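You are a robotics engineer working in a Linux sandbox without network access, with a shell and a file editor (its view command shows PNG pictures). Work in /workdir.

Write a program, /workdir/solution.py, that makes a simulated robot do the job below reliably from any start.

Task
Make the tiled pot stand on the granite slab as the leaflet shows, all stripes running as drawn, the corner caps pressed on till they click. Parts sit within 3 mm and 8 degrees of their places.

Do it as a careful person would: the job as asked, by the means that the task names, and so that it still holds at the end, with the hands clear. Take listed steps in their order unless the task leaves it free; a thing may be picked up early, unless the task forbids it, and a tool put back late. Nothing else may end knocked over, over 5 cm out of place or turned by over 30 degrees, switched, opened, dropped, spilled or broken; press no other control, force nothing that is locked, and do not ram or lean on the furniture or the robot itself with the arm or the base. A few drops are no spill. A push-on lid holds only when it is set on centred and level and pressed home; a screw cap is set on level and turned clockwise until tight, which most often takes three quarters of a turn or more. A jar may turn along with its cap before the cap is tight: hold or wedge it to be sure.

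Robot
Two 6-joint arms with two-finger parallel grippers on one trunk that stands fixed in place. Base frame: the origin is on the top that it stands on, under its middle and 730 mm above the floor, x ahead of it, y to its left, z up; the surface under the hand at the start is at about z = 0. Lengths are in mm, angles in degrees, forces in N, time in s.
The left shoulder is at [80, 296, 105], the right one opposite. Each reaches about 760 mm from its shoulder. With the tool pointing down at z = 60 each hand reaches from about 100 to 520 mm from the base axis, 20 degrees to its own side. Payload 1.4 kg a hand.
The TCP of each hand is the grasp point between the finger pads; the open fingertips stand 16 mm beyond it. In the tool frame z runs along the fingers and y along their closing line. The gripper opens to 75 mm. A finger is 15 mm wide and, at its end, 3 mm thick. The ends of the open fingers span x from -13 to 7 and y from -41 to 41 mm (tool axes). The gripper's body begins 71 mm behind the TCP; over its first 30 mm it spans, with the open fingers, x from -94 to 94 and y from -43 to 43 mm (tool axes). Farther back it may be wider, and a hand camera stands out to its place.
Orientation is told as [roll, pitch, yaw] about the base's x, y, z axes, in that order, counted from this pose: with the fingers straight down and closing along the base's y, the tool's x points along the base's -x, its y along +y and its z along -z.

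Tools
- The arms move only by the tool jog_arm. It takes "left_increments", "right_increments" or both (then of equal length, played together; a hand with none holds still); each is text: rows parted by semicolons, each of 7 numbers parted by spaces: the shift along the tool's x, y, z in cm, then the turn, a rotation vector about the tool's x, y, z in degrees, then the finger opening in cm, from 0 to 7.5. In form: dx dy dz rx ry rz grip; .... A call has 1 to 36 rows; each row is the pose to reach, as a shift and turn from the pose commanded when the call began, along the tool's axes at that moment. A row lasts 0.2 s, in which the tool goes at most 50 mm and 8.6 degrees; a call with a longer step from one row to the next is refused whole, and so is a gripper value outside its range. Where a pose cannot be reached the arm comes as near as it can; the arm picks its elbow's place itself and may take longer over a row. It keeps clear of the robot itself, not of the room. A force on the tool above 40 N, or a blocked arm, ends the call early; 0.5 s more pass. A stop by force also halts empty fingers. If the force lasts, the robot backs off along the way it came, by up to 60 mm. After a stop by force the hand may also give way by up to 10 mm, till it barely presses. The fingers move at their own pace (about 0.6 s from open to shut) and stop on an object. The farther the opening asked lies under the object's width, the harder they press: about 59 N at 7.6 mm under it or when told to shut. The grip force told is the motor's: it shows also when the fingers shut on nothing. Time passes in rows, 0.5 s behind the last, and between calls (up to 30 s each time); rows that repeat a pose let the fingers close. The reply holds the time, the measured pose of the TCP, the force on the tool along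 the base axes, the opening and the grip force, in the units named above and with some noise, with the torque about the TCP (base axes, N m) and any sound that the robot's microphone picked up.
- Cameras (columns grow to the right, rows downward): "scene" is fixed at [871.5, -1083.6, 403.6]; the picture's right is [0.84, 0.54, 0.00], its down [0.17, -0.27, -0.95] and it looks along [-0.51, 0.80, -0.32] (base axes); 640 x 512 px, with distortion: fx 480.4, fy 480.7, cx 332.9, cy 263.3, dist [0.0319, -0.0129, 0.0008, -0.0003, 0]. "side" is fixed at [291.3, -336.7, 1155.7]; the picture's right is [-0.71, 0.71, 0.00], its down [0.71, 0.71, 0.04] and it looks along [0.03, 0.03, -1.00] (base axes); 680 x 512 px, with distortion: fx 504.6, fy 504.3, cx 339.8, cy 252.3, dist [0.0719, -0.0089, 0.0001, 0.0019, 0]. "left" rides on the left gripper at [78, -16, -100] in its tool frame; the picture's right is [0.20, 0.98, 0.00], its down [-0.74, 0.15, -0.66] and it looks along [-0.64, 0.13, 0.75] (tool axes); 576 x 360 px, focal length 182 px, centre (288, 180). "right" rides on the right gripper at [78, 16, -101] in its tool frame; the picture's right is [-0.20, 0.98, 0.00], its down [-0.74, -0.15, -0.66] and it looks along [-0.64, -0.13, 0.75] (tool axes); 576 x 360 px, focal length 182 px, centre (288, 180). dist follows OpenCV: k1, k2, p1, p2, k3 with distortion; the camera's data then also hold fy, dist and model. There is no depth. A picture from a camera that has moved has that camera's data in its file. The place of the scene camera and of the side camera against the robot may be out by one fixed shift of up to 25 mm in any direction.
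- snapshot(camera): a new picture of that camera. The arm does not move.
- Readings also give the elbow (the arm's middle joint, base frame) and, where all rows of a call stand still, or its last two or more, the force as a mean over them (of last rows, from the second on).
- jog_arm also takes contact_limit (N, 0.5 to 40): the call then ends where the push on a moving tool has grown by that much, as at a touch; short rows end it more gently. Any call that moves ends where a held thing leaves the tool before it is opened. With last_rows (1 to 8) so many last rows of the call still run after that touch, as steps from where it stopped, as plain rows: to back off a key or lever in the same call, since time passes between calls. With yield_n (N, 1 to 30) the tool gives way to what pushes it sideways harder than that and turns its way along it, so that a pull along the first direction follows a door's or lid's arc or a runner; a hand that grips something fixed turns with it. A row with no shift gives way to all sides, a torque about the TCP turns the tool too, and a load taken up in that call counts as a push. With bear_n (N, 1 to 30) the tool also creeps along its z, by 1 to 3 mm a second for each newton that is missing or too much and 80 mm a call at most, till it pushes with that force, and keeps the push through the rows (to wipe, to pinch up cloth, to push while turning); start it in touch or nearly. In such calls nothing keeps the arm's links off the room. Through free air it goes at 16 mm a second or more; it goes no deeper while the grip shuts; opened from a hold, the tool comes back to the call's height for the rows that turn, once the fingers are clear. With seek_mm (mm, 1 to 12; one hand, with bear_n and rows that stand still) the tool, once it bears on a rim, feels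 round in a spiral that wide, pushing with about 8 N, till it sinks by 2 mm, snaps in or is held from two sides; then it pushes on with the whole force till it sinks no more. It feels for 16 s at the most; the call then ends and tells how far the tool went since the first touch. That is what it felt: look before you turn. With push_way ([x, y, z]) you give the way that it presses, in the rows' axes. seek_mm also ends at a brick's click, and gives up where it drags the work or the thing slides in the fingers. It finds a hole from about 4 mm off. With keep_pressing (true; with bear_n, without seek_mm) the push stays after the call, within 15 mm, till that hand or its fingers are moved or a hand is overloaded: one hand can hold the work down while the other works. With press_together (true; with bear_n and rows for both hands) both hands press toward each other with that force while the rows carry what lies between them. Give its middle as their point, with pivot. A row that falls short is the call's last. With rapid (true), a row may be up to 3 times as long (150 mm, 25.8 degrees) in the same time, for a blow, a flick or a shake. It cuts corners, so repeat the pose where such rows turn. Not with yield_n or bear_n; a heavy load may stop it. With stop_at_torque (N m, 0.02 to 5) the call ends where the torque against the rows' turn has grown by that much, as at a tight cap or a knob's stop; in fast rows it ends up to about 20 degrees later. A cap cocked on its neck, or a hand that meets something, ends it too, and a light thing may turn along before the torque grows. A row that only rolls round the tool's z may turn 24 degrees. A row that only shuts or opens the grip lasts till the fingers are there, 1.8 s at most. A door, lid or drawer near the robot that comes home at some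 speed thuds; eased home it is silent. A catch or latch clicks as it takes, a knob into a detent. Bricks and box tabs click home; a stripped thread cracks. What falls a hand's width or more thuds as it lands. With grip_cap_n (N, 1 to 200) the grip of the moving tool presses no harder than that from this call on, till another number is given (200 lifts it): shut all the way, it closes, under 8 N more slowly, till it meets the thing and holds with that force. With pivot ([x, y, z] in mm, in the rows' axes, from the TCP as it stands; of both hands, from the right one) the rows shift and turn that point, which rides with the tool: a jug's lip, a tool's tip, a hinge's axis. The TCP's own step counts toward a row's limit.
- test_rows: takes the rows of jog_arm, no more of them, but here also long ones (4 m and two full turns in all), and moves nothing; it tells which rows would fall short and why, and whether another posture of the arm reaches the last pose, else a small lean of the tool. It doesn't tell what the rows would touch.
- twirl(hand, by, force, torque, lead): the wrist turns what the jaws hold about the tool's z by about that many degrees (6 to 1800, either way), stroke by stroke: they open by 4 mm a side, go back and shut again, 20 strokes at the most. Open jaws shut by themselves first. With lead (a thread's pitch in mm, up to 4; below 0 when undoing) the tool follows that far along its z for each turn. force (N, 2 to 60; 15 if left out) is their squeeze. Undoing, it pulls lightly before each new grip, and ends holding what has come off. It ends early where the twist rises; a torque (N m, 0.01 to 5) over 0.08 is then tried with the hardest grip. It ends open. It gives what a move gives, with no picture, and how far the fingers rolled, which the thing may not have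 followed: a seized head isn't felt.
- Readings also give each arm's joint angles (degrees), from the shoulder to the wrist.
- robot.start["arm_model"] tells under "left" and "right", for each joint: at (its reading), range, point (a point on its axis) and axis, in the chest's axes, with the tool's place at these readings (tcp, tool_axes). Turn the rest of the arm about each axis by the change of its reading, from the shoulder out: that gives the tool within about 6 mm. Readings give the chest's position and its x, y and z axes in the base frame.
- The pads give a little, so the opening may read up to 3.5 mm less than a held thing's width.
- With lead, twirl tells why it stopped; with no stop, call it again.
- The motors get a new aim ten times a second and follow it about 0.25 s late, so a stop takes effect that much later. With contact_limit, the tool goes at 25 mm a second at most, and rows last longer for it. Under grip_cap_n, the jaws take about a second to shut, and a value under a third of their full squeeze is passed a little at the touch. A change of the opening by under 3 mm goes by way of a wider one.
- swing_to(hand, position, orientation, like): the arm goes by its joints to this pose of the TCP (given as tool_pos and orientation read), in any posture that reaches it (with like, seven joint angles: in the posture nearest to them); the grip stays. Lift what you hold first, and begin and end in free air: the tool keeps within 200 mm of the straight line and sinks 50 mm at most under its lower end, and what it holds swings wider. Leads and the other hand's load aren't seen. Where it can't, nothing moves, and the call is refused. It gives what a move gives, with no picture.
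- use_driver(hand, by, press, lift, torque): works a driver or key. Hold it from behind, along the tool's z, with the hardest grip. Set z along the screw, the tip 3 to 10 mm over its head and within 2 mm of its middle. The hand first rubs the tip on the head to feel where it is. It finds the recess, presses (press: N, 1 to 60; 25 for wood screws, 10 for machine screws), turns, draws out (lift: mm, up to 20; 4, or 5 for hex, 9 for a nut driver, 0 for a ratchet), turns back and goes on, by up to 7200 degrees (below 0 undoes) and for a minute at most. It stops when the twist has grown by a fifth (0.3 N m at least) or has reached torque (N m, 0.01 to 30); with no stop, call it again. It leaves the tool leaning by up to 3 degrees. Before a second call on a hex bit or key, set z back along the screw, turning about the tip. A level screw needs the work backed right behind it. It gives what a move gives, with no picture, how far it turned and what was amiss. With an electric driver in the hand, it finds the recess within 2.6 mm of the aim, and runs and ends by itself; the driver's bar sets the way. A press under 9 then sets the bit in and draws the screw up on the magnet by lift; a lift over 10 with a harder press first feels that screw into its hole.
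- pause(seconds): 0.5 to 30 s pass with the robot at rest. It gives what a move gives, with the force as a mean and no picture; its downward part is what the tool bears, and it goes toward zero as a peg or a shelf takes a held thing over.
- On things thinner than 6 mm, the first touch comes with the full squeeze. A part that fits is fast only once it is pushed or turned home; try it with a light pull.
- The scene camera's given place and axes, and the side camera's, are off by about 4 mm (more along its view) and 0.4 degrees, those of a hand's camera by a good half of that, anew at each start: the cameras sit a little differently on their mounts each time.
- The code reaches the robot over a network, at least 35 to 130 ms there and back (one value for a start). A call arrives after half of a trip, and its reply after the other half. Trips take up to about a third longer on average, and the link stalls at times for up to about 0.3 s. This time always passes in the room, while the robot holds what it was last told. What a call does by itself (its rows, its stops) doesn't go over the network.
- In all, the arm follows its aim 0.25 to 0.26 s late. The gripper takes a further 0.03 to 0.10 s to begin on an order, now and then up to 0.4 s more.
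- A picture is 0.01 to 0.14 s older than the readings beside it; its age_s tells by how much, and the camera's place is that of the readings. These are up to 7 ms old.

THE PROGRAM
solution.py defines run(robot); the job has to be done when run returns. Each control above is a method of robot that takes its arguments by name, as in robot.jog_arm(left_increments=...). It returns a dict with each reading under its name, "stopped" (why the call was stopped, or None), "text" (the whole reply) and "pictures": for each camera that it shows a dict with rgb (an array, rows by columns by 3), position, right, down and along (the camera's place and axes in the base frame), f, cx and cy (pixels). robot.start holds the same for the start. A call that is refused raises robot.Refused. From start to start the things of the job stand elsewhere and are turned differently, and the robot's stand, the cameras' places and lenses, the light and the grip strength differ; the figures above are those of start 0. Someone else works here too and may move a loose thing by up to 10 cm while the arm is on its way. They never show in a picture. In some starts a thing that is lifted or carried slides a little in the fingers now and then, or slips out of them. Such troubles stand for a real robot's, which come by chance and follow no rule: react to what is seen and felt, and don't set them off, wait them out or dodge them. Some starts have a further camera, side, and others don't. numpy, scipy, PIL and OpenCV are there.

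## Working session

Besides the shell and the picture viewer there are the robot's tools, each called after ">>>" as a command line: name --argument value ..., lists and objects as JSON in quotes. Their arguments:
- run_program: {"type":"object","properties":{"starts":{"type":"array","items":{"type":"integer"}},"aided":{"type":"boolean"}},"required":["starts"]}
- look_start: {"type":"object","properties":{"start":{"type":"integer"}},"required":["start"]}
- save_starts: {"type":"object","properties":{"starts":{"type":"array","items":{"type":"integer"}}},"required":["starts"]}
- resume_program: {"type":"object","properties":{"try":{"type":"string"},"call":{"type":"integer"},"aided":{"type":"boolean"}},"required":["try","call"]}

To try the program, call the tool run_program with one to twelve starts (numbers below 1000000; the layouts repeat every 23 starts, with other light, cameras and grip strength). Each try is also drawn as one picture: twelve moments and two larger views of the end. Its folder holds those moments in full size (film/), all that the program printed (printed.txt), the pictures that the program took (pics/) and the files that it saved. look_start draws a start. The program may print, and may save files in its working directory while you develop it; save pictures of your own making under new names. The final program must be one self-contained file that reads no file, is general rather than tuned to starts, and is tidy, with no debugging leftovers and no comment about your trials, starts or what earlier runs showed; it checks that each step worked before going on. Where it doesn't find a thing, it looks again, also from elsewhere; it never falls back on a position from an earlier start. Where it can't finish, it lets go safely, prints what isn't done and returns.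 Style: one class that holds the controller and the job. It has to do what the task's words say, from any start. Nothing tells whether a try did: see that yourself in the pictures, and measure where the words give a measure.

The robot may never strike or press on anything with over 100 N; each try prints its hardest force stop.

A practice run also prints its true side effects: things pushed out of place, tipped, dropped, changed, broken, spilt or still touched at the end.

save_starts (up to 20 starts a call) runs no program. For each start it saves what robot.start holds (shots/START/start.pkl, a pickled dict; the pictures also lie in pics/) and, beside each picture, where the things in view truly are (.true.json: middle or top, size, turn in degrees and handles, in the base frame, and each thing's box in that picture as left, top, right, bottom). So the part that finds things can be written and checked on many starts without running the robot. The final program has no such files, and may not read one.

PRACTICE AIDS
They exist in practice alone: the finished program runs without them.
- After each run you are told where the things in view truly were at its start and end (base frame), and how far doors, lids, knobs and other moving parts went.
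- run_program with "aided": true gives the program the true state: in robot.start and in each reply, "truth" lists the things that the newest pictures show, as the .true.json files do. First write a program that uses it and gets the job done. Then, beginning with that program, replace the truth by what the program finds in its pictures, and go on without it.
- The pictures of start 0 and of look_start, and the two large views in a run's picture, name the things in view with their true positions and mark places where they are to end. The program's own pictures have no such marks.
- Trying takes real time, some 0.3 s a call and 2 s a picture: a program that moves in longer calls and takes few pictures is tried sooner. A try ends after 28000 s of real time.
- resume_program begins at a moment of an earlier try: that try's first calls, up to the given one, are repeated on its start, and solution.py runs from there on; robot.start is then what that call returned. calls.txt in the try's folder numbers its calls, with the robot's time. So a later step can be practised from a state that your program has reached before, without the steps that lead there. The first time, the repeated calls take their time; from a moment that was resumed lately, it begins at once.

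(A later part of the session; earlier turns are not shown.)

```bash
cd /workdir/dev; cat src/a_head.py
```

```text
"""Assembles the tiled pot stand: corner caps, edge strips, centre tile, grey tiles, cream tiles.

Lengths are in mm, angles in degrees.  Poses are 4 x 4 matrices; a part's frame lies in the
middle of its underside, with x along its stripes or its length.
"""
import itertools
from contextlib import suppress
from functools import lru_cache
from types import SimpleNamespace as Record

import cv2
import numpy as np
from scipy.spatial.transform import Rotation

cv2.setNumThreads(1)

# ---------------------------------------------------------------------------- the kit
SLAB_HALF, SLAB_BOTTOM, SLAB_TOP, PIN_TOP = 102.0, 3.0, 16.0, 24.0
PITCH, RIDGE, BEVEL = 52.0, 5.6, 0.6
RIB = ((1.4, 0), (1.4, 2.9), (0, RIDGE))        # half of a rib's section, as (side, height)
BORDER, DOWEL, HOLE_RADIUS = 89.5, 50.0, 3.4
THICKNESS = 11.0
STEPS = ("cap", "strip", "centre", "grey", "cream")
NAMES = {"cap": "corner cap", "strip": "edge strip", "centre": "centre tile",
         "grey": "grey tile", "cream": "cream tile"}
TILES = ("centre", "grey", "cream")
HALF = {"cap": (9.0, 9.0), "strip": (78.0, 9.0), "centre": (24.0, 24.0),
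        "grey": (24.0, 24.0), "cream": (24.0, 24.0)}
# One quarter of the pattern as (x, y, direction); the rest follows by quarter turns.
QUARTER = {"cap": (BORDER, BORDER, 0), "strip": (0, BORDER, 0), "centre": (0, 0, 0),
           "grey": (0, PITCH, 0), "cream": (PITCH, PITCH, 0)}
# The tiles' bands from the middle outward, as (outer limit, brightness).
BANDS = {"centre": ((6.6, .45), (9.8, 1), (15.15, .45), (19.45, 1), (24, .45)),
         "grey": ((2.7, .35), (7.65, .5), (14.6, 1), (18.65, .5), (21.1, .8), (24, .5)),
         "cream": ((3.85, .55), (8.9, 1), (11, .8), (14.55, 1), (20.15, .65), (24, 1))}
TABLE_SHADE = 0.3
# Each kind's range of warmth and of brightness against the table.
COLOURS = {"cap": (0.15, 1, 0.6, 9), "strip": (0.05, 0.5, 0.5, 1.6), "centre": (0, 0.5, 1.2, 9),
           "grey": (-0.12, 0.12, 1.2, 9), "cream": (-0.05, 0.25, 1.4, 9)}
LEAFLET_HALF, LEAFLET_LENGTH, LEAFLET_LEAN, WALL_GAP = 210.0, 297.0, 60.0, 145.0

# ---------------------------------------------------------------------------- the robot
SIDES = {"left": 1, "right": -1}
JOINT_MIN = np.array([-148, -88, 16, -88, 2, -118.0])
JOINT_MAX = np.array([173, 118, 175, 88, 178, 118.0])
FRICTION = np.array([0.25, 0.65, 0.6, 0.55, 0.55, 0.38])     # lag of a sliding joint
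# An arm's model: joint offsets, sag, shift and turn of its foot, shift and turn of its camera.
MODEL = np.array([0.0] * 6 + [0, 0.3, 0.6, 0.45, -0.43, 0] + [0, 0, 0, 0, -0.6, 0] + [0] * 6)
MODEL_SPREAD = np.array([1.5, 1.5, 2, 3, 3, 2, 0.01, 0.15, 0.6, 0.3, 0.2, 0.01,
                         12, 8, 5, 0.5, 0.6, 0.3, 0.7, 0.7, 0.7, 0.3, 0.3, 0.3])
FOLDED = np.array([35, -10, 105, 84, 90, 0.0])
PARKED = np.array([12, -16, 62, 80, 90, 0.0])     # with the hand high above the other's way
STRETCHED = 70.0                                # elbow angle under which the hand settles late
OPEN = 75.0
CARRY_HEIGHT = 48.0
EASY_REACH, FULL_REACH = 490.0, 830.0           # from a shoulder to a part
RUN_UP = 11.0                                   # from the fingertips to a part that they shove
PATIENCE = 40                                   # steps without a part put in its place
TILTS = (0, 12, -12, 22, -24, 31, -33, 39)      # of the fingers about their closing line
DEPTH = {"cap": 7.0, "strip": 6.5, "centre": 5.8, "grey": 5.8, "cream": 5.3}     # of the grip
TIP, TIP_BACK, TIP_FRONT = 16.0, -6.0, 4.5     # the corners with which a finger first touches
FOCUS, MIDDLE, PICTURE = 181.8, np.array([287.5, 179.5]), (360, 576)
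# A finger's sections from tip to root as (z, x of its back, x of its front, thickness).
FINGER = ((14, -6.5, 5.7, 2.8), (-13, -27.3, 5.7, 7.7), (-47, -49, 5.7, 22), (-66, -63, 10, 24))
# Balls (x, y, z, radius) that cover upper arm, forearm, wrist and gripper in their frames.
BALLS = tuple(np.array(balls, float) for balls in (
    [(0, 0, z, 48) for z in (0, 66, 132, 198, 264)],
    [(-30, 0, 25, 45)] + [(-60, 0, z, 40) for z in (65, 110, 155, 200)],
    [(0, 0, 0, 44), (0, 0, 74, 42)],
    [(-44, 0, -125, 38), (35, 0, -118, 22), (80, 0, -106, 24)]
    + [(x, y, -84, 26) for x in (-12, -70) for y in (-24, 24)]))
# The left gripper and an arm's foot with the room that the robot keeps round them.
GUARDED = np.array([(-44, 0, -125, 38), (35, -8, -118, 22), (76, -16, -128, 24)]
                   + [(x, y, -77, 26) for x in (-12, -68) for y in (-43, 0, 43)], float)
FOOT = np.array([41, 112, 35.0])
FEET = ((0, 0), (60, 300), (60, -300))
# Balls that cover the mast and the arms' feet.
TRUNK = np.array([(0, 0, 25, 52), (0, 0, 70, 46)] + [(-z / 4, 0, 110 + z, 42) for z in range(0, 500, 40)]
                 + [(60, y, z, 44) for y in (300, -300) for z in (10, 55)], float)

# Colour channels in which an edge is brighter on a known side.
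LIGHT, BRASS, ANY = np.full(3, 1 / 3), np.array([0.55, 0, -0.85]), np.zeros(3)


# ---------------------------------------------------------------------------- geometry
def shift(x=0.0, y=0.0, z=0.0):
    pose = np.eye(4)
    pose[:3, 3] = x, y, z
    return pose


def spin(axis, angle):
    """Turn (or array of turns) about coordinate axis 0, 1 or 2."""
    angle = np.radians(angle)
    pose = np.zeros(np.shape(angle) + (4, 4))
    i, j = (axis + 1) % 3, (axis + 2) % 3
    pose[..., axis, axis] = pose[..., 3, 3] = 1
    pose[..., i, i] = pose[..., j, j] = np.cos(angle)
    pose[..., j, i] = np.sin(angle)
    pose[..., i, j] = -pose[..., j, i]
    return pose


def flat(x, y, yaw, z=0.0):
    return shift(x, y, z) @ spin(2, yaw)


def heading(pose):
    return np.degrees(np.arctan2(pose[..., 1, 0], pose[..., 0, 0]))


def lean(pose):
    return np.degrees(np.arccos(np.clip(pose[2, 2], -1, 1)))


def levelled(pose, z=None):
    return flat(pose[0, 3], pose[1, 3], heading(pose), pose[2, 3] if z is None else z)


def from_vector(vector):
    """Pose from a shift and a rotation vector."""
    pose = shift(*vector[:3])
    pose[:3, :3] = cv2.Rodrigues(np.radians(np.array(vector[3:6], float)))[0]
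    return pose


def to_vector(pose):
    turn = Rotation.from_matrix(pose[..., :3, :3]).as_rotvec(degrees=True)
    return np.concatenate([pose[..., :3, 3], turn], axis=-1)


def inverse(pose):
    return np.linalg.inv(pose)


def carry(pose, points):
    """Points of a frame (or of an array of frames) in its parent's coordinates."""
    return points @ np.swapaxes(pose[..., :3, :3], -1, -2) + pose[..., None, :3, 3]


def length(vectors):
    return np.sqrt(np.sum(np.square(vectors), axis=-1))


def wrap(angle, period=360.0):
    return (angle + period / 2) % period - period / 2


def box_distance(points, pose, half):
    """Signed distance of points from a box that stands on the xy plane of its frame."""
    out = np.abs(carry(inverse(pose), points) - (0, 0, half[2])) - half
    return length(np.maximum(out, 0)) + np.minimum(out.max(axis=-1), 0)


def segment_distance(points, start, end):
    along = end - start
    part = np.clip(np.sum((points - start) * along, -1) / np.sum(along * along, -1), 0, 1)
    return length(points - start - part[..., None] * along)


def leaflet_distance(points, leaflet):
    """Signed distance from the leaning leaflet and the wall behind it.

    The leaflet's frame lies in the middle of its foot, with x toward the wall.
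    """
    x, y, z = np.moveaxis(carry(inverse(leaflet), points), -1, 0)
    slope = np.radians(LEAFLET_LEAN)
    front = z * np.cos(slope) - x * np.sin(slope)
    beside = np.maximum(np.abs(y) - LEAFLET_HALF - 12, z - LEAFLET_LENGTH * np.sin(slope))
    return np.minimum(np.maximum(front, beside), WALL_GAP - x)


def depth_in_hull(points, corners):
    """How far points lie inside the convex hull of the corners, as seen from above."""
    ways = spin(2, np.arange(0, 360, 5.0))[:, :2, 0].T
    return ((np.array(corners) @ ways).max(axis=0) - points[..., :2] @ ways).min(axis=-1)


def half_size(kind):
    return np.array([*HALF[kind], THICKNESS / 2])


def outline(kind):
    """Points round the underside of a part."""
    x, y = HALF[kind]
    return np.array([(a, b, 0) for a in np.linspace(-x, x, 2 + int(x // 16)) for b in (-y, 0, y)])


def overlap(first, second):
    """Whether two parts claim the same piece of table."""
    return any(box_distance(carry(a.pose, 0.8 * outline(a.kind) + (0, 0, THICKNESS / 2)), b.pose,
                            half_size(b.kind)).min() < 0
               for a, b in ((first, second), (second, first)))


def loose_part(kind, pose, sharpness=0.6, inserted=False, upright=False):
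    """A part that is not yet known to be in its place, and how sharply it has been seen.

    An upright strip stands on its narrow side.
    """
    return Record(kind=kind, pose=pose, sharpness=sharpness, inserted=inserted, upright=upright,
                  nudges=0)


def width(kind):
    return 2 * HALF[kind][1]


# ---------------------------------------------------------------------------- kinematics
def links(side, q):
    """Frames of upper arm, forearm, wrist and tool for joint angles q, from the shoulder."""
    q = np.moveaxis(np.asarray(q, float), -1, 0)
    upper = spin(2, -side * q[0]) @ shift(x=20) @ spin(1, q[1])
    fore = upper @ shift(z=264) @ spin(1, q[2])
    wrist = fore @ shift(x=-60, z=245) @ spin(1, q[3])
    tool = (wrist @ shift(z=74) @ spin(0, side * (90 - q[4])) @ spin(2, -side * q[5])
            @ shift(x=44, z=166.3))
    return upper, fore, wrist, tool


def to_polar(q):
    """Joint angles with the three pitch joints told as wrist radius, height and pitch."""
    upper, fore = np.radians(q[..., 1]), np.radians(q[..., 1] + q[..., 2])
    polar = np.array(q, float)
    polar[..., 1] = 264 * np.sin(upper) + 245 * np.sin(fore) - 60 * np.cos(fore)
    polar[..., 2] = 264 * np.cos(upper) + 245 * np.cos(fore) + 60 * np.sin(fore)
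    polar[..., 3] = q[..., 1:4].sum(axis=-1)
    return polar


def from_polar(polar):
    """The inverse of to_polar; not a number where the wrist is out of reach."""
    radius, height, fore = polar[..., 1], polar[..., 2], np.hypot(60, 245)
    cosine = (radius ** 2 + height ** 2 - 264 ** 2 - fore ** 2) / (2 * 264 * fore)
    bend = np.arccos(np.where(np.abs(cosine) < 1.01, np.clip(cosine, -1, 1), np.nan))
    q = np.array(polar, float)
    q[..., 1] = np.degrees(np.arctan2(radius, height)
                           - np.arctan2(fore * np.sin(bend), 264 + fore * np.cos(bend)))
    q[..., 2] = np.degrees(bend + np.arctan2(60, 245))
    q[..., 3] = polar[..., 3] - q[..., 1] - q[..., 2]
    return q


def solve_joints(side, tool):
    """Joint angles for a tool pose that is told from the shoulder."""
    hub = (tool @ shift(x=-44, z=-166.3))[..., :3, 3]
    azimuth = np.degrees(np.arctan2(hub[..., 1], hub[..., 0]))
    axes = spin(2, -azimuth) @ tool
    pitch = np.arctan2(axes[..., 0, 2], axes[..., 2, 2]) % (2 * np.pi)
    return from_polar(np.stack([
        -side * azimuth, length(hub[..., :2]) - 20 - 74 * np.sin(pitch),
        hub[..., 2] - 74 * np.cos(pitch), np.degrees(pitch),
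        90 + side * np.degrees(np.arcsin(np.clip(axes[..., 1, 2], -1, 1))),
        -side * np.degrees(np.arctan2(axes[..., 1, 0], axes[..., 1, 1]))], axis=-1))


def joint_room(q):
    """Degrees to the nearest joint limit; negative where out of range or reach."""
    return np.nan_to_num(np.minimum(q - JOINT_MIN, JOINT_MAX - q).min(axis=-1), nan=-99)


def joint_errors(q, model):
    """What the joints truly stand beyond their readings: offsets and sag under weight."""
    pitch = np.radians(np.cumsum(q[..., 1:4], axis=-1))
    wrist = np.sin(pitch[..., 2])
    fore = np.sin(pitch[..., 1] - 0.24) + 0.3 * wrist
    sag = np.stack([0 * wrist, 1.3 * np.sin(pitch[..., 0]) + fore, fore, wrist,
                    np.cos(np.radians(q[..., 4])) * np.cos(pitch[..., 2]), 0 * wrist], axis=-1)
    return model[:6] + model[6:12] * sag


def camera_mount(side):
    axes = np.array([[0.2029 * side, -0.7385, -0.6429], [0.9792, 0.1531 * side, 0.1332 * side],
                     [0.0, -0.6566, 0.7543]])
    mount = shift(78.14, -16.25 * side, -100.66)
    mount[:3, :3] = Rotation.from_matrix(axes).as_matrix()
    return mount


def shoulder(side):
    return shift(60, 300 * side, 105)


def reached(arm, q):
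    """Where the links of an arm truly are when its joints read q."""
    return [arm.base @ frame for frame in links(arm.side, q + joint_errors(q, arm.model))]


def tool_pose(arm, q):
    return reached(arm, q)[3]


def joints_for(arm, pose):
    """The readings at which the tool truly has this pose."""
    true = solve_joints(arm.side, inverse(arm.base) @ pose)
    return true - joint_errors(true - joint_errors(true, arm.model), arm.model)


def set_model(arm, model):
    arm.model = model
    arm.base = shoulder(arm.side) @ from_vector(model[12:18])
    arm.mount = shift(z=TIP) @ from_vector(model[18:24]) @ shift(z=-TIP) @ arm.finger_mount


def lookout_postures():
    """An even spread of postures from which a hand camera overlooks the table."""
    low, high = (-125, 190, 170, 130, 65, -112), (100, 480, 330, 190, 115, 112)
    postures = from_polar(np.random.default_rng(0).uniform(low, high, (5500, 6)))
    tips = shoulder(1) @ links(1, postures)[3] @ shift(z=TIP)
    return postures[(joint_room(postures) > 3) & (tips[:, 2, 3] > 85)]


def finger_corners(opening):
    """Corners in the tool frame, by finger, section and corner."""
    return np.array([[[(x, sign * (opening / 2 + y), z) for x in (back, front) for y in (0, thick)]
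                      for z, back, front, thick in FINGER] for sign in (1, -1)])


def arm_balls(arm, q):
    """Centres and radii of the balls that cover an arm but for its fingers."""
    balls = [part.copy() for part in BALLS]
    balls[3][1:3, 1] = -arm.side * np.array([8, 16])
    centres = [carry(frame, part[:, :3]) for frame, part in zip(reached(arm, q), balls)]
    return np.concatenate(centres, axis=-2), np.concatenate(balls)[:, 3]


def guard_room(side, q, opening):
    """How far a hand stays from its own upper arm and from the arms' feet."""
    upper, _, _, tool = links(side, q)
    tips = finger_corners(opening).reshape(-1, 3)
    centres = carry(tool, np.vstack([GUARDED[:, :3] * (1, side, 1), tips]))
    gaps = [segment_distance(centres, *np.moveaxis(carry(upper, BALLS[0][[0, -1], :3]), -2, 0)[..., None, :]) - 42]
    gaps += [box_distance(centres, shift(0, y, -105), FOOT) for y in (0, -600 * side)]
    return (np.min(gaps, axis=0) - np.r_[GUARDED[:, 3], np.zeros(len(tips))]).min(axis=-1)


def resampled(path, progress, marks):
    return np.stack([np.interp(marks, progress, joint) for joint in path.T], axis=1)


def paced(side, path, step, turn):
    """Picks rows from a dense joint path so that the tool starts and stops softly."""
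    tools = links(side, path)[3]
    moves = to_vector(inverse(tools[:-1]) @ tools[1:])
    effort = np.maximum(length(moves[:, :3]) / step, length(moves[:, 3:]) / turn) + 1e-9
    effort = np.r_[0, np.cumsum(effort)]
    speed = np.ones(int(effort[-1] + 3))
    speed[[1, -2]], speed[[0, -1]] = 0.7, 0.3
    return resampled(path, effort, np.cumsum(speed) / speed.sum() * effort[-1])


def between(corners, count=16):
    """A dense path of straight legs through the given corners."""
    legs = [np.linspace(a, b, count, endpoint=False) for a, b in zip(corners, corners[1:])]
    return np.concatenate(legs + [[corners[-1]]])


def finger_skin(opening):
    """Points that lie densely on the fingers' long edges, in the tool frame."""
    corners = finger_corners(opening)
    edges = [np.linspace(corners[:, k], corners[:, k + 1], 5) for k in range(len(FINGER) - 1)]
    return np.reshape(edges, (-1, 3))


def symmetries(kind):
    """The turns that leave a part looking the same."""
    return spin(2, np.arange(0.0, 360, {"cap": 20, "centre": 90}.get(kind, 180)))


@lru_cache(None)
def grasps(kind):
    """The ways to hold a part: the tool's poses in its frame, and what each one costs."""
    poses, costs = [], []
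    yaws = range(0, 360, {"cap": 20, "strip": 180}.get(kind, 90))
    for yaw, tilt, along in itertools.product(yaws, TILTS, (0, 28, -28, 62, -62)):
        if along and kind != "strip":
            continue
        tool = spin(2, yaw) @ spin(1, 180 - tilt)
        anchor = np.clip((TIP_BACK + TIP_FRONT) / 2 + tilt / 7.5, TIP_BACK, TIP_FRONT)
        tips = carry(tool, np.array([(x, 0, TIP) for x in (anchor, TIP_BACK, TIP_FRONT)]))
        height = THICKNESS - DEPTH[kind] - 0.045 * abs(tilt) - tips[:, 2].min()
        poses.append(shift(along - tips[0, 0], -tips[0, 1], height) @ tool)
        costs.append((tilt / 22) ** 2 + (along / 30) ** 2)
    return np.array(poses), np.array(costs)


@lru_cache(None)
def pokes():
    """The ways to set the shut fingertips on the middle of a part, and what each one costs."""
    tilts = np.outer((20, 35, 46, 53, 58, 62), (1, -1)).ravel()
    ways = list(itertools.product(range(0, 360, 15), (0, *tilts)))
    poses = [shift(z=THICKNESS + FINGER[0][3] * abs(np.sin(np.radians(tilt))))
             @ spin(2, yaw) @ spin(0, tilt) @ spin(1, 180) @ shift(z=-TIP) for yaw, tilt in ways]
    return np.array(poses), np.array([(tilt / 15) ** 2 for _, tilt in ways])


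def strokes(kind):
    """Yields the ways to move a part over the table: by a push from beside it or a drag on its top.

    Each is (way, offset of the fingertips, their run-up, longest move, cost), in the part's frame.
    """
    strip = kind == "strip"
    for turn, along in itertools.product(range(0, 360, 10), (0, 55, -55) if strip else (0,)):
        way = spin(2, turn)[:3, 0]
        if not strip or abs(way[1]) > 0.7:
            track = (along, 0, THICKNESS / 2) - np.arange(60)[:, None] * way
            start = track[np.argmax(box_distance(track, np.eye(4), half_size(kind)) >= RUN_UP)]
            yield way, shift(*start[:2], 2.5 - THICKNESS), RUN_UP - 3, *((70, 3) if along else (140, 0))
        if not along and turn % 30 == 0:
            yield way, np.eye(4), 0, 60, 12


# ---------------------------------------------------------------------------- pictures
def project(points):
    """Pixels of points in camera coordinates; points behind it land far outside."""
    depth = points[..., 2:]
    return np.where(depth > 5, points[..., :2] / np.maximum(depth, 5) * FOCUS + MIDDLE, -1e3)


def sample(image, pixels):
    pixels = np.clip(pixels, -1e3, 2e3).astype(np.float32)
    grid = pixels.reshape(len(pixels), -1, 2)
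    values = cv2.remap(np.asarray(image, np.float32), grid, None, cv2.INTER_LINEAR)
    return values.reshape(pixels.shape[:-1] + image.shape[2:])


def fill_hull(mask, pixels, value):
    hull = cv2.convexHull(np.clip(pixels, -3e3, 3e3).astype(np.float32))
    cv2.fillConvexPoly(mask, np.round(hull).astype(np.int32), value)


def straight_edge(start, end, dark_side, channel=LIGHT, spacing=3.0):
    """Samples of an edge, one per row: point, tangent, way to its dark side, channel."""
    start, end = np.array(start, float), np.array(end, float)
    count = max(2, int(length(end - start) / spacing) + 1)
    rest = np.r_[(end - start) / length(end - start), dark_side, channel]
    return np.c_[np.linspace(start, end, count), np.tile(rest, (count, 1))]


def round_edge(centre, radius, angles, outward, channel):
    way = np.c_[np.cos(angles), np.sin(angles), 0 * angles]
    return np.c_[centre + radius * way, np.cross((0, 0, 1), way), outward * way,
                 np.tile(channel, (len(angles), 1))]


def moved_edges(pose, edges):
    turn = pose[:3, :3].T
    return np.c_[carry(pose, edges[:, :3]), edges[:, 3:6] @ turn, edges[:, 6:9] @ turn,
                 edges[:, 9:]]


def hidden(eye, points, pose, half):
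    """Which points a box hides from the eye."""
    local = inverse(pose @ shift(z=THICKNESS / 2))
    start = carry(local, eye[None])
    ray = carry(local, points) - start
    ray[np.abs(ray) < 1e-9] = 1e-9
    near, far = (-half - start) / ray, (half - start) / ray
    enter, leave = np.minimum(near, far).max(axis=1), np.maximum(near, far).min(axis=1)
    return (enter < leave) & (enter < 1) & (leave > 0)


def find_edges(view, pose, edges, reach):
    """Looks across each edge sample for the true edge, up to reach pixels away.

    Returns the samples that can be seen, the pixels found, their normals and whether found.
    """
    points = carry(pose, edges[:, :3])
    pixels = project(points)
    seen = sample(view.clear, pixels) > 0.99
    if not seen.any():
        return edges[seen], pixels[seen], pixels[seen], seen[seen]
    edges, points, pixels = edges[seen], points[seen], pixels[seen]
    tangent = project(points + 0.1 * edges[:, 3:6] @ pose[:3, :3].T) - pixels
    tangent /= length(tangent)[:, None] + 1e-12
    normal = tangent[:, ::-1] * (-1, 1)
    dark = project(points + 0.1 * edges[:, 6:9] @ pose[:3, :3].T) - pixels
    normal *= np.where(np.sum(dark * normal, 1) < 0, -1, 1)[:, None]
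    offsets = np.arange(-reach - 1, reach + 1.01, 0.5)
    track = pixels[:, None] + normal[:, None] * offsets[:, None]
    tracks = track[:, None] + np.array([-0.8, 0, 0.8])[:, None, None] * tangent[:, None, None]
    profile = sample(view.image, tracks).mean(axis=1)
    step = profile[:, :-3] - profile[:, 3:]
    offsets = offsets[:-3] + 0.75
    grey = step.mean(axis=2)
    unsigned = np.sqrt(grey ** 2 + 2 * np.sum((step - grey[..., None]) ** 2, axis=2))
    strength = np.where(edges[:, 9:12].any(axis=1)[:, None],
                        np.einsum("nkc,nc->nk", step, edges[:, 9:12]), unsigned)
    peak = (strength[:, 1:-1] >= strength[:, :-2]) & (strength[:, 1:-1] > strength[:, 2:])
    rating = peak * strength[:, 1:-1] / (1 + (offsets[1:-1] / reach) ** 2)
    best, rows = rating.argmax(axis=1) + 1, np.arange(len(edges))
    before, top, after = (strength[rows, best + k] for k in (-1, 0, 1))
    fine = np.clip(0.5 * (after - before) / np.maximum(2 * top - before - after, 1e-6), -1, 1)
    found = (rating.max(axis=1) > 0) & (top > 4)
    return edges, pixels + normal * (offsets[best] + 0.5 * fine)[:, None], normal, found


def fit_pose(view, prior, samples, spread, reaches=(5, 3, 2, 1.5), start=None):
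    """Refines a thing's pose in the camera's frame so that its edges meet the picture's.

    spread is how far the pose may change, along and about the thing's own axes.  Blur moves
    all edges alike toward their dark side; that swell is found along with the pose.
    """
    stiffness = np.diag(1 / np.square(np.r_[spread, 0.1]))
    pose, swell = prior if start is None else start, 0.0
    for reach in reaches:
        edges, pixels, normal, found = find_edges(view, pose, samples, reach)
        if found.sum() < 6:
            return Record(pose=prior, count=0, share=0.0)
        points, pixels, normal = edges[found, :3], pixels[found], normal[found]
        for scale in (reach / 2, reach / 3, reach / 4):
            seen = carry(pose, points)
            miss = np.sum((project(seen) - pixels) * normal, axis=1) + swell
            slope = np.c_[normal, -np.sum(normal * seen[:, :2], 1) / seen[:, 2]]
            slope = slope * FOCUS / seen[:, 2:] @ pose[:3, :3]
            jacobian = np.c_[slope, np.radians(np.cross(points, slope)), np.ones(len(miss))]
            weighted = jacobian.T / (1 + (miss / scale) ** 2) / 0.5 ** 2
            information = weighted @ jacobian + stiffness
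            pull = weighted @ miss + stiffness @ np.r_[to_vector(inverse(prior) @ pose), swell]
            change = -np.linalg.solve(information, pull)
            pose, swell = pose @ from_vector(change), swell + change[6]
    found[found] = np.abs(miss) < 0.8
    view.swell = swell  #dbg
    return Record(pose=pose, count=found.sum(), share=found.mean(), edges=edges, met=found,
                  information=information[:6, :6])
```

```bash
cd /workdir/dev; cat src/b_vision.py
```

```text
def hand_mask(mount, opening):
    """1 where the camera sees past its own gripper."""
    mask = np.zeros(PICTURE, np.uint8)
    mask[3:-3, 3:-3] = 1
    fingers = project(carry(inverse(mount), finger_corners(opening)))
    for finger in fingers:
        for section in range(len(FINGER) - 1):
            fill_hull(mask, finger[section:section + 2].reshape(-1, 2), 0)
    body = [(x, y, z) for x in (-92, 12) for y in (-45, 45) for z in (-62, -100)]
    fill_hull(mask, project(carry(inverse(mount), np.array(body, float))), 0)
    return cv2.erode(mask, np.ones((5, 5), np.uint8))


def finger_edges(opening):
    """The fingers' outline as their own camera sees it, in the tool frame."""
    edges = []
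    for sign, finger in zip((1, -1), finger_corners(opening)):
        for start, end, dark in ((finger[0, 3], finger[1, 3], (0, -sign, 0)),
                                 (finger[1, 3], finger[2, 3], (0, -sign, 0)),
                                 (finger[0, 2], finger[0, 3], (0, 0, -1)),
                                 (finger[0, 2], finger[0, 0], (0, sign, 0)),
                                 (finger[0, 0], finger[1, 0], (0, sign, 0))):
            trim = 0.2 * (end - start)
            edges.append(straight_edge(start + trim, end - trim, dark, spacing=2))
    return np.vstack(edges)


def quarters(eye):
    """The four quarter turns, each with the eye as it is seen from the turned frame."""
    return [(turn, turn[:3, :3].T @ eye) for turn in spin(2, np.arange(4) * 90.0)]


def slab_edges(eye, ribs=True):
    """The slab's rim and the sides of its ribs as they show to an eye in its frame."""
    edges = []
    for turn, (_, ahead, above) in quarters(eye):
        y, z = ((SLAB_HALF, SLAB_BOTTOM + BEVEL / 2) if ahead > SLAB_HALF
                else (SLAB_HALF - BEVEL, SLAB_TOP))
        lines = [straight_edge((-94, y, z), (94, y, z), (0, 1, 0), LIGHT, 5)]
        for rib, cell in itertools.product((-1.5, -0.5, 0.5, 1.5), (-1, 0, 1)) if ribs else ():
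            slant = (rib * PITCH - ahead) / (above - SLAB_TOP)
            y, z = np.add((rib * PITCH, SLAB_TOP), max(RIB, key=lambda at: at[0] + slant * at[1]))
            lines.append(straight_edge((cell * PITCH - 18, y, z), (cell * PITCH + 18, y, z),
                                       (0, -1, 0), LIGHT, 6))
        edges.append(moved_edges(turn, np.vstack(lines)))
    return np.vstack(edges)


def part_edges(kind, eye, foot=False, inlaid=False):
    """A part's outline and stripes as they show to an eye in its frame.

    On the table its foot shows too; inlaid, a tile is brighter than the joints round it.
    """
    if kind == "cap":
        radius, toward = HALF[kind][0], np.arctan2(eye[1], eye[0])
        half = np.linspace(-1.35, 1.35, 14)
        sides = [straight_edge(radius * way + (0, 0, 2), radius * way + (0, 0, THICKNESS - 2),
                               way, BRASS, 2)
                 for way in np.outer((1, -1), (-np.sin(toward), np.cos(toward), 0))]
        return np.vstack([round_edge((0, 0, THICKNESS), radius, toward + np.pi + half, 1, BRASS),
                          round_edge((0, 0, THICKNESS), radius + BEVEL, toward + half, 1, ANY),
                          round_edge((0, 0, 0), radius, toward + half, 1, BRASS), *sides])
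    edges, bands, top = [], BANDS.get(kind, ()), THICKNESS - BEVEL / 2
    for index, (turn, (_, ahead, _)) in enumerate(quarters(eye)):
        along, out = HALF[kind][::-1] if index % 2 else HALF[kind]
        side = (ahead - out) * THICKNESS * FOCUS / length(eye) ** 2       # its breadth in pixels
        lines = [straight_edge((2 - along, out, z), (along - 2, out, z), (0, 1, 0),
                               LIGHT if inlaid and bands else ANY, 1.5 if along < 10 else 4)
                 for z, shows in ((top, not 0 < side < 2.5), (0, foot and side > 0)) if shows]
        for (limit, inner), (_, outer) in zip(bands, bands[1:]):
            if abs(inner - outer) > 0.25 and (kind == "centre" or index % 2 == 0):
                half = (limit if kind == "centre" else along) - 2
                lines.append(straight_edge((-half, limit, THICKNESS), (half, limit, THICKNESS),
                                           (0, np.sign(inner - outer), 0), LIGHT, 4))
        if kind == "strip" and index % 2 == 0:
            lines.append(round_edge((DOWEL, 0, top), HOLE_RADIUS, np.arange(18) * np.pi / 9, -1, ANY))
        edges += [moved_edges(turn, line) for line in lines]
    return np.vstack(edges)


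def unhidden(eye, edges, parts):
    """Which edge samples none of these parts hides or crowds."""
    seen = np.ones(len(edges), bool)
    for part in parts:
        seen &= ~hidden(eye, edges[:, :3], part.pose, half_size(part.kind) + 1)
    return seen


def below(view, height):
    """The frame of a level plane, with its origin under the camera."""
    return shift(*view.camera[:2, 3], height)


def top_view(view, plane, scale, span):
    """The picture laid out on a frame's xy plane, span round its origin, and where it is valid."""
    steps = np.arange(-span, span, scale)
    x, y = np.meshgrid(steps, steps)
    pixels = project(carry(inverse(view.camera) @ plane, np.stack([x, y, 0 * x], axis=-1)))
    return sample(view.image, pixels), sample(view.clear, pixels) > 0.99


def best_matches(image, patterns, floor, spacing, most):
    """Peaks of the correlation with any (pattern, mask), as (score, column, row, index)."""
    size = len(patterns[0][0])
    scores = np.nan_to_num([cv2.matchTemplate(image, pattern, cv2.TM_CCOEFF_NORMED, mask=mask)
                            for pattern, mask in patterns], posinf=0, neginf=0)
    score = scores.max(axis=0)
    peaks = (score >= cv2.dilate(score, np.ones((spacing, spacing), np.uint8))) & (score > floor)
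    found = [(score[row, column], column + size / 2 - 0.5, row + size / 2 - 0.5,
              scores[:, row, column].argmax()) for row, column in zip(*np.nonzero(peaks))]
    return sorted(found, reverse=True)[:most]


def turned_grid(half, scale, yaw):
    """x and y, in a turned frame, of the pixels of a square pattern."""
    steps = np.arange(-half, half + 0.01, scale, dtype=np.float32)
    x, y = np.meshgrid(steps, steps)
    cosine, sine = np.float32(np.cos(np.radians(yaw))), np.float32(np.sin(np.radians(yaw)))
    return x * cosine + y * sine, y * cosine - x * sine


def fit_slab(view, guess, placed, spread, reaches=(5, 3, 2, 1.5)):
    """Refines the slab's pose by its own edges and those of the parts placed on it.

    The fit is sound if the edges meet the picture's in both directions, at the rim and inside.
    """
    eye = (inverse(guess) @ view.camera)[:3, 3]
    groups = [(None, slab_edges(eye))] + [
        (part, moved_edges(part.pose, part_edges(part.kind, carry(inverse(part.pose), eye[None])[0], inlaid=True)))
        for part in placed if part.kind != "cap"]
    blockers = list(placed)
    if view.held is not None:
        blockers.append(Record(kind=view.held.kind, pose=inverse(guess) @ view.tool @ view.held.pose))
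    edges = np.vstack([edges[unhidden(eye, edges, [part for part in blockers if part is not owner])]
                       for owner, edges in groups])
    fit = fit_pose(view, inverse(view.camera) @ guess, edges, spread, reaches)
    fit.sound = fit.count > 50
    if fit.sound:
        group = 2 * (np.abs(fit.edges[:, :2]).max(axis=1) > SLAB_HALF - 1) + (
            np.abs(fit.edges[:, 3]) > 0.7)
        fit.groups = [(int(np.sum(group == k)), round(float(fit.met[group == k].mean()), 2)) for k in range(4) if np.any(group == k)]  #dbg
        fit.sound = all(fit.met[group == k].mean() > 0.5 for k in range(4) if np.sum(group == k) > 9)
    return fit


def find_slab(view, placed=(), yaws=np.arange(0, 90, 7.5), least=120):
    """Finds the slab anywhere in a picture, from a rough place of the camera."""
    scale, span = 5.0, 620
    top, valid = top_view(view, below(view, SLAB_TOP), scale, span)
    grey = top.mean(axis=2)
    grey[~valid] = np.median(grey[valid])
    patterns = []
    for yaw in yaws:
        x, y = turned_grid(150, scale, yaw)
        points = np.stack([x, y, 0 * x + SLAB_TOP + 1], axis=-1)
        bright = np.maximum(np.abs(x), np.abs(y)) < SLAB_HALF
        for part in placed:
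            if part.kind == "strip":
                bright &= box_distance(points, part.pose, half_size("strip")) > 0
        patterns.append((np.float32(bright), None))
    fits, spread = [], (30, 30, 25, 4, 4, 10)
    for _, column, row, index in best_matches(grey, patterns, 0.4, 15, 3):
        guess = below(view, 0) @ flat(scale * column - span, scale * row - span, yaws[index])
        pose = inverse(view.camera) @ guess
        rim = fit_pose(view, pose, slab_edges(inverse(pose)[:3, 3], ribs=False), spread,
                       (14, 10, 6, 4))
        fits += [fit_slab(view, start, placed, spread, (8, 6, 4, 3, 2, 1.5))
                 for start in (guess, view.camera @ rim.pose)]
    fits = [fit for fit in fits if fit.count > least and fit.share > (0.65 if placed else 0.8)
            and lean(view.camera @ fit.pose) < 10]
    return max(fits, key=lambda fit: fit.count, default=None)


def find_leaflet(views, slab):
    """The leaflet's frame, from its bright foot of known width on the dark table."""
    scale, yaws = 5.0, np.arange(-70, 70.1, 2.0)
    x, y = np.meshgrid(np.arange(0, 1100, scale), np.arange(-850, 850, scale))
    ground = np.stack([x, y, 0 * x], axis=-1)
    weight = np.full(x.shape, 1e-3)
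    total = 0.5 * weight
    for view in views:
        seen = carry(inverse(view.camera), ground)
        pixels = project(seen)
        near = (sample(view.clear, pixels) > 0.99) * (300 / length(seen)) ** 4
        shade = sample(view.image, pixels).mean(axis=2) / view.table
        total += near * np.clip(2 * (shade - 1.25), 0, 1)
        weight += near
    bright = np.float32(total / weight)
    bright[box_distance(ground, slab, np.full(3, SLAB_HALF + 10)) <= 0] = 0
    scores = []
    for yaw in yaws:
        depth, side = turned_grid(340, scale, yaw)
        side = np.abs(side) - LEAFLET_HALF
        areas = ((1, (side < 0) & (depth > 0) & (depth < 35)),
                 (-1, (side < 60) & (depth < 0) & (depth > -35)),
                 (-0.4, (side > 0) & (side < 40) & (depth > 0) & (depth < 25)),
                 (-0.6, (side > 20) & (side < 100) & (depth > 0) & (depth < 120)))
        kernel = sum(sign * area / area.sum() for sign, area in areas)
        scores.append(cv2.filter2D(bright, -1, np.float32(kernel)))
    far = np.maximum(length(ground - slab[:3, 3]) - 350, 0)
    scores = (np.array(scores) - far / 1500) * (x > 250)
    index, row, column = np.unravel_index(scores.argmax(), scores.shape)
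    debug("leaflet", x[row, column], y[row, column], yaws[index], float(scores.max()), float((scores * (np.hypot(x - x[row, column], y - y[row, column]) > 150)).max()))  #dbg
    return flat(x[row, column], y[row, column], yaws[index]) if scores.max() > 0.3 else None


@lru_cache(None)
def appearance(kind, yaw, scale, blur):
    """A part on the table as seen from above, with each pixel's distance outside it."""
    half = np.ceil((1.2 * max(HALF[kind]) + 7) / scale) * scale
    x, y = np.abs(turned_grid(half, scale / 2, yaw))
    out = (np.hypot(x, y) - HALF[kind][0] if kind == "cap"
           else np.maximum(x - HALF[kind][0], y - HALF[kind][1]))
    image = np.float32(out < 0)
    if kind in BANDS:
        limits, shades = np.transpose(BANDS[kind] + ((np.inf, TABLE_SHADE),))
        across = np.where((out > 0) | (kind == "centre"), np.maximum(x, y), y)
        image = np.float32(shades[np.searchsorted(limits, across)])
    return cv2.GaussianBlur(image, (0, 0), 2 * blur / scale)[::2, ::2].copy(), out[::2, ::2]


def stand_out(view, kind, colours):
    """The colour feature in which a kind of part differs most from the table."""
    red, green, blue = np.moveaxis(colours / view.tint / view.table, -1, 0)
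    if kind == "cap":
        return np.float32(np.clip((red + green) / 2 - 1.4 * blue, 0, 0.6))
    if kind == "strip":
        return np.float32(np.clip((red - green) / (red + green + 0.3) - 0.01, 0, 0.11))
    return np.float32(np.minimum((red + green + blue) / 3, 5))


def resemblance(view, kind, pose, strict=False):
    """How well the picture shows a part of this kind at a pose in the camera's frame, 0 to 1.

    A strict judgement wants nearly all of the part in view, and in its usual colour.
    """
    whole = 0.85 if strict else 0.2
    blur = round(max(1, 1.1 * length(pose[:3, 3]) / FOCUS))
    pattern, out = appearance(kind, 0, 1.5, blur)
    steps = 1.5 * (np.arange(len(out)) - len(out) // 2)
    x, y = np.meshgrid(steps, steps)
    upper, lower = (project(carry(pose, np.stack([x, y, 0 * x + z], axis=-1)))
                    for z in (THICKNESS, 0))
    colours, clear = sample(view.image, upper), sample(view.clear, upper) > 0.99
    inside, ring = clear & (out < -2), clear & (out > 3) & (out < 9)
    if inside.sum() < whole * np.sum(out < -2) or not ring.any():
        return 0.0
    value = stand_out(view, kind, colours)
    red, green, blue = colours[inside].mean(axis=0) / view.tint / view.table
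    view.colour = (float((red - blue) / (red + blue)), float(green))  #dbg
    low, high, dark, bright = COLOURS[kind]
    if strict and not (low < (red - blue) / (red + blue + 1e-6) < high and dark < green < bright):
        return 0.0
    if kind in BANDS:
        shading = np.linalg.qr(np.c_[x[inside], y[inside], np.ones(inside.sum())])[0]
        seen, drawn = (one[inside] - shading @ (one[inside] @ shading) for one in (value, pattern))
        return seen @ drawn / (length(seen) * length(drawn) + 1e-9)
    limit = max(np.median(value[inside]) / 2, 0.2 if kind == "cap" else 0.015)
    beside = np.minimum(value, stand_out(view, kind, sample(view.image, lower))) < limit
    ends = [beside[ring & (sign * x > HALF[kind][0])] for sign in (1, -1)]
    free = min(np.mean(zone) if len(zone) else 0.6 if strict else 0.8 for zone in [beside[ring]] + ends)
    return np.mean(value[inside] > limit) * min(1, 0.3 + free)


def match_holes(view, pose, slack):
    """A strip's pose in the camera's frame, moved so that its holes meet the picture's; or None."""
    along = np.arange(-86.0, 87)
    lines = np.stack(np.broadcast_arrays(along[:, None], (0, 6, -6), THICKNESS), axis=-1)
    pixels = project(carry(pose, lines))
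    middle, *sides = np.moveaxis(sample(view.image, pixels), 1, 0)
    contrast = np.min([length(middle - side) / (length(side) + 5) for side in sides], axis=0)
    contrast *= (sample(view.clear, pixels) > 0.99).all(axis=1)
    contrast = np.minimum(contrast, 0.4)
    plain, holes = np.convolve(contrast, np.ones(7) / 7, "same"), {}
    for place in (DOWEL, -DOWEL):
        peak = np.argmax(plain * (np.abs(along - place) < slack))
        if plain[peak] > 0.14:
            holes[place] = np.average(along, weights=contrast ** 2 * (np.abs(along - along[peak]) < 7))
    if not holes:
        return None
    top = pose @ shift(x=np.mean([seen - place for place, seen in holes.items()]), z=THICKNESS)
    if len(holes) == 2:
        top[:3, 3] *= 2 * DOWEL / (holes[DOWEL] - holes[-DOWEL])
    return top @ shift(z=-THICKNESS)


def fit_part(view, kind, guess, spread, reaches=(5, 3, 2, 1.5), others=(), strict=False,
             pivot=np.eye(4)):
    """Refines a part's world pose; the result tells how well the picture bears it out.

    spread counts along and about the axes of the pivot, a pose in the part's frame.
    """
    edges = part_edges(kind, (inverse(guess) @ view.camera)[:3, 3], guess[2, 3] < 8, bool(others))
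    edges = edges[unhidden(view.camera[:3, 3], moved_edges(guess, edges), others)]
    edges, prior = moved_edges(inverse(pivot), edges), inverse(view.camera) @ guess @ pivot
    start, holed = prior, True
    if kind == "strip":
        start = fit_pose(view, prior, edges, np.multiply(spread, (0.01, 1, 0.01, 0.01, 0.01, 1)),
                         reaches).pose
        matched = match_holes(view, start @ inverse(pivot), 5 * spread[0])
        holed = matched is not None
        start, reaches = matched @ pivot if holed else start, (4, 3, 2, 1.5)
    fit = fit_pose(view, prior, edges, spread, reaches, start)
    pose = fit.pose @ inverse(pivot)
    part = loose_part(kind, view.camera @ pose, FOCUS / length(pose[:3, 3]))
    part.share, part.holed = fit.share, holed
    part.likeness = holed * resemblance(view, kind, pose, strict)
    return part


def find_parts(view, plane, span, only=None, slant=False):
    """The parts that lie on a frame's xy plane, or at some slant to it, within span of its origin.

    A kind that is sought alone may be partly hidden.
    """
    found = []
    spread = (6, 6, 8, 6, 6, 6) if slant else (6, 6, 1.5, 0.3, 0.3, 6)
    for kinds, scale, step in ((TILES, 2.5, 10), (("cap",), 2.5, 180), (("strip",), 3.5, 4)):
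        if only and only not in kinds:
            continue
        top, valid = top_view(view, plane @ shift(z=THICKNESS), scale, span)
        image = stand_out(view, kinds[0], top)
        if only == "strip":                        # its flanks would make it look broader
            foot, shown = top_view(view, plane, scale, span)
            image[shown] = np.minimum(image, stand_out(view, only, foot))[shown]
        image[~valid] = kinds is TILES
        image += 0.01 * np.random.default_rng(0).standard_normal(image.shape, np.float32)
        choices = [(kind, yaw) for kind in ([only] if only else kinds)
                   for yaw in range(0, 90 if kind == "centre" else 180, step)]
        border = 12 if "strip" in kinds else 0 if only in TILES else None
        patterns = [(pattern, None if border is None else np.float32(out < border))
                    for kind, yaw in choices for pattern, out in [appearance(kind, yaw, scale, 2)]]
        for score, column, row, index in best_matches(image, patterns, 0.5, int(25 / scale), span // 12):
            kind, yaw = choices[index]
            guess = plane @ flat(scale * column - span, scale * row - span, yaw)
            if kind in ("grey", "cream") and not slant:
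                trials = [(kind, guess @ spin(2, turn)) for kind in TILES[1:] for turn in (0, 90)]
                kind, guess = max(trials, key=lambda trial: resemblance(
                    view, trial[0], inverse(view.camera) @ trial[1], strict=not only))
            part = fit_part(view, kind, guess, spread, (6, 4, 2.5, 1.5)[not only:], strict=not only)
            part.colour = getattr(view, "colour", None)  #dbg
            if part.likeness > 0.72 and part.share > 0.45 and only in (None, kind):
                found.append(part)
            elif only == "strip" and not (slant or part.holed) and score > 0.62:
                found.append(loose_part(kind, guess, upright=True))
                found[-1].share, found[-1].likeness = score, 0  #dbg
    return found


def find_strays(view, slab, kind):
    """The parts of a kind that lie on the slab or lean on its rim, the clearest last."""
    found = find_parts(view, slab @ shift(z=SLAB_TOP + RIDGE), 150 + int(1.2 * HALF[kind][0]), kind, True)
    for side, along, turn, tilt in itertools.product(
            range(0, 360, 90), (-75, 0, 75), (-25, 0, 25), () if kind == "cap" else (10, 23, 36, 50)):
        plane = slab @ spin(2, side) @ flat(SLAB_HALF, along, turn, SLAB_TOP + RIDGE) @ spin(1, tilt)
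        eye = (inverse(plane) @ view.camera)[:3, 3]
        if eye[2] > 0.45 * length(eye) and length(eye) < 330:
            found += find_parts(view, plane @ shift(x=10), 45 + int(1.6 * HALF[kind][0]), kind, True)
    return sorted(found, key=lambda part: part.share + part.likeness)


def redness(view, pose):
    """How much the picture shows of a strip's colour where the top of one at this pose would be."""
    _, beside, above = (inverse(pose) @ view.camera)[:3, 3]
    if abs(beside) > 1.2 * (above - THICKNESS):      # one on the table beyond would look the same
        return 0.0
    points = np.array([(x, y, THICKNESS) for x in range(-70, 71, 10) for y in (-4, 4)])
    pixels = project(carry(inverse(view.camera) @ pose, points))
    colours = sample(view.image, pixels)[sample(view.clear, pixels) > 0.99]
    return np.median(stand_out(view, "strip", colours)) if len(colours) > 10 else 0.0


def lines_up(view, part, others):
    """Whether most of what a view shows of a part lies on the same rays as these others."""
    eye, half = view.camera[:3, 3], HALF[part.kind][0]
    points = carry(part.pose, np.array([(x, 0, THICKNESS) for x in np.linspace(-half, half, 25)]))
    points = points[sample(view.clear, project(carry(inverse(view.camera), points))) > 0.99]
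    covered = np.zeros(len(points), bool)
    for other in others:
        covered |= hidden(eye, eye + 3 * (points - eye), other.pose, half_size(other.kind) + (4, 4, 0))
    return 2 * covered.sum() > len(points)


def along_ray(view, pose, height):
    """The pose, moved to this height along the ray on which the view shows it."""
    ray = (pose @ shift(z=THICKNESS / 2) - view.camera)[:3, 3]
    return shift(*ray * (height - pose[2, 3]) / ray[2]) @ pose


def sharpness(arm, postures, points):
    """Pixels to the mm with which each posture's camera would show each point."""
    mask, sharp = hand_mask(arm.mount, arm.opening), []
    for first in range(0, len(postures), 200):
        cameras = tool_pose(arm, postures[first:first + 200]) @ arm.mount
        seen = carry(inverse(cameras), points)
        distance = length(seen)
        rise = np.maximum(cameras[:, 2, 3:] - points[:, 2], 0) / distance
        clear = sample(mask, project(seen)) > 0.99
        sharp.append(np.float32(clear * FOCUS * np.sqrt(rise) / distance))
    return np.vstack(sharp)
```

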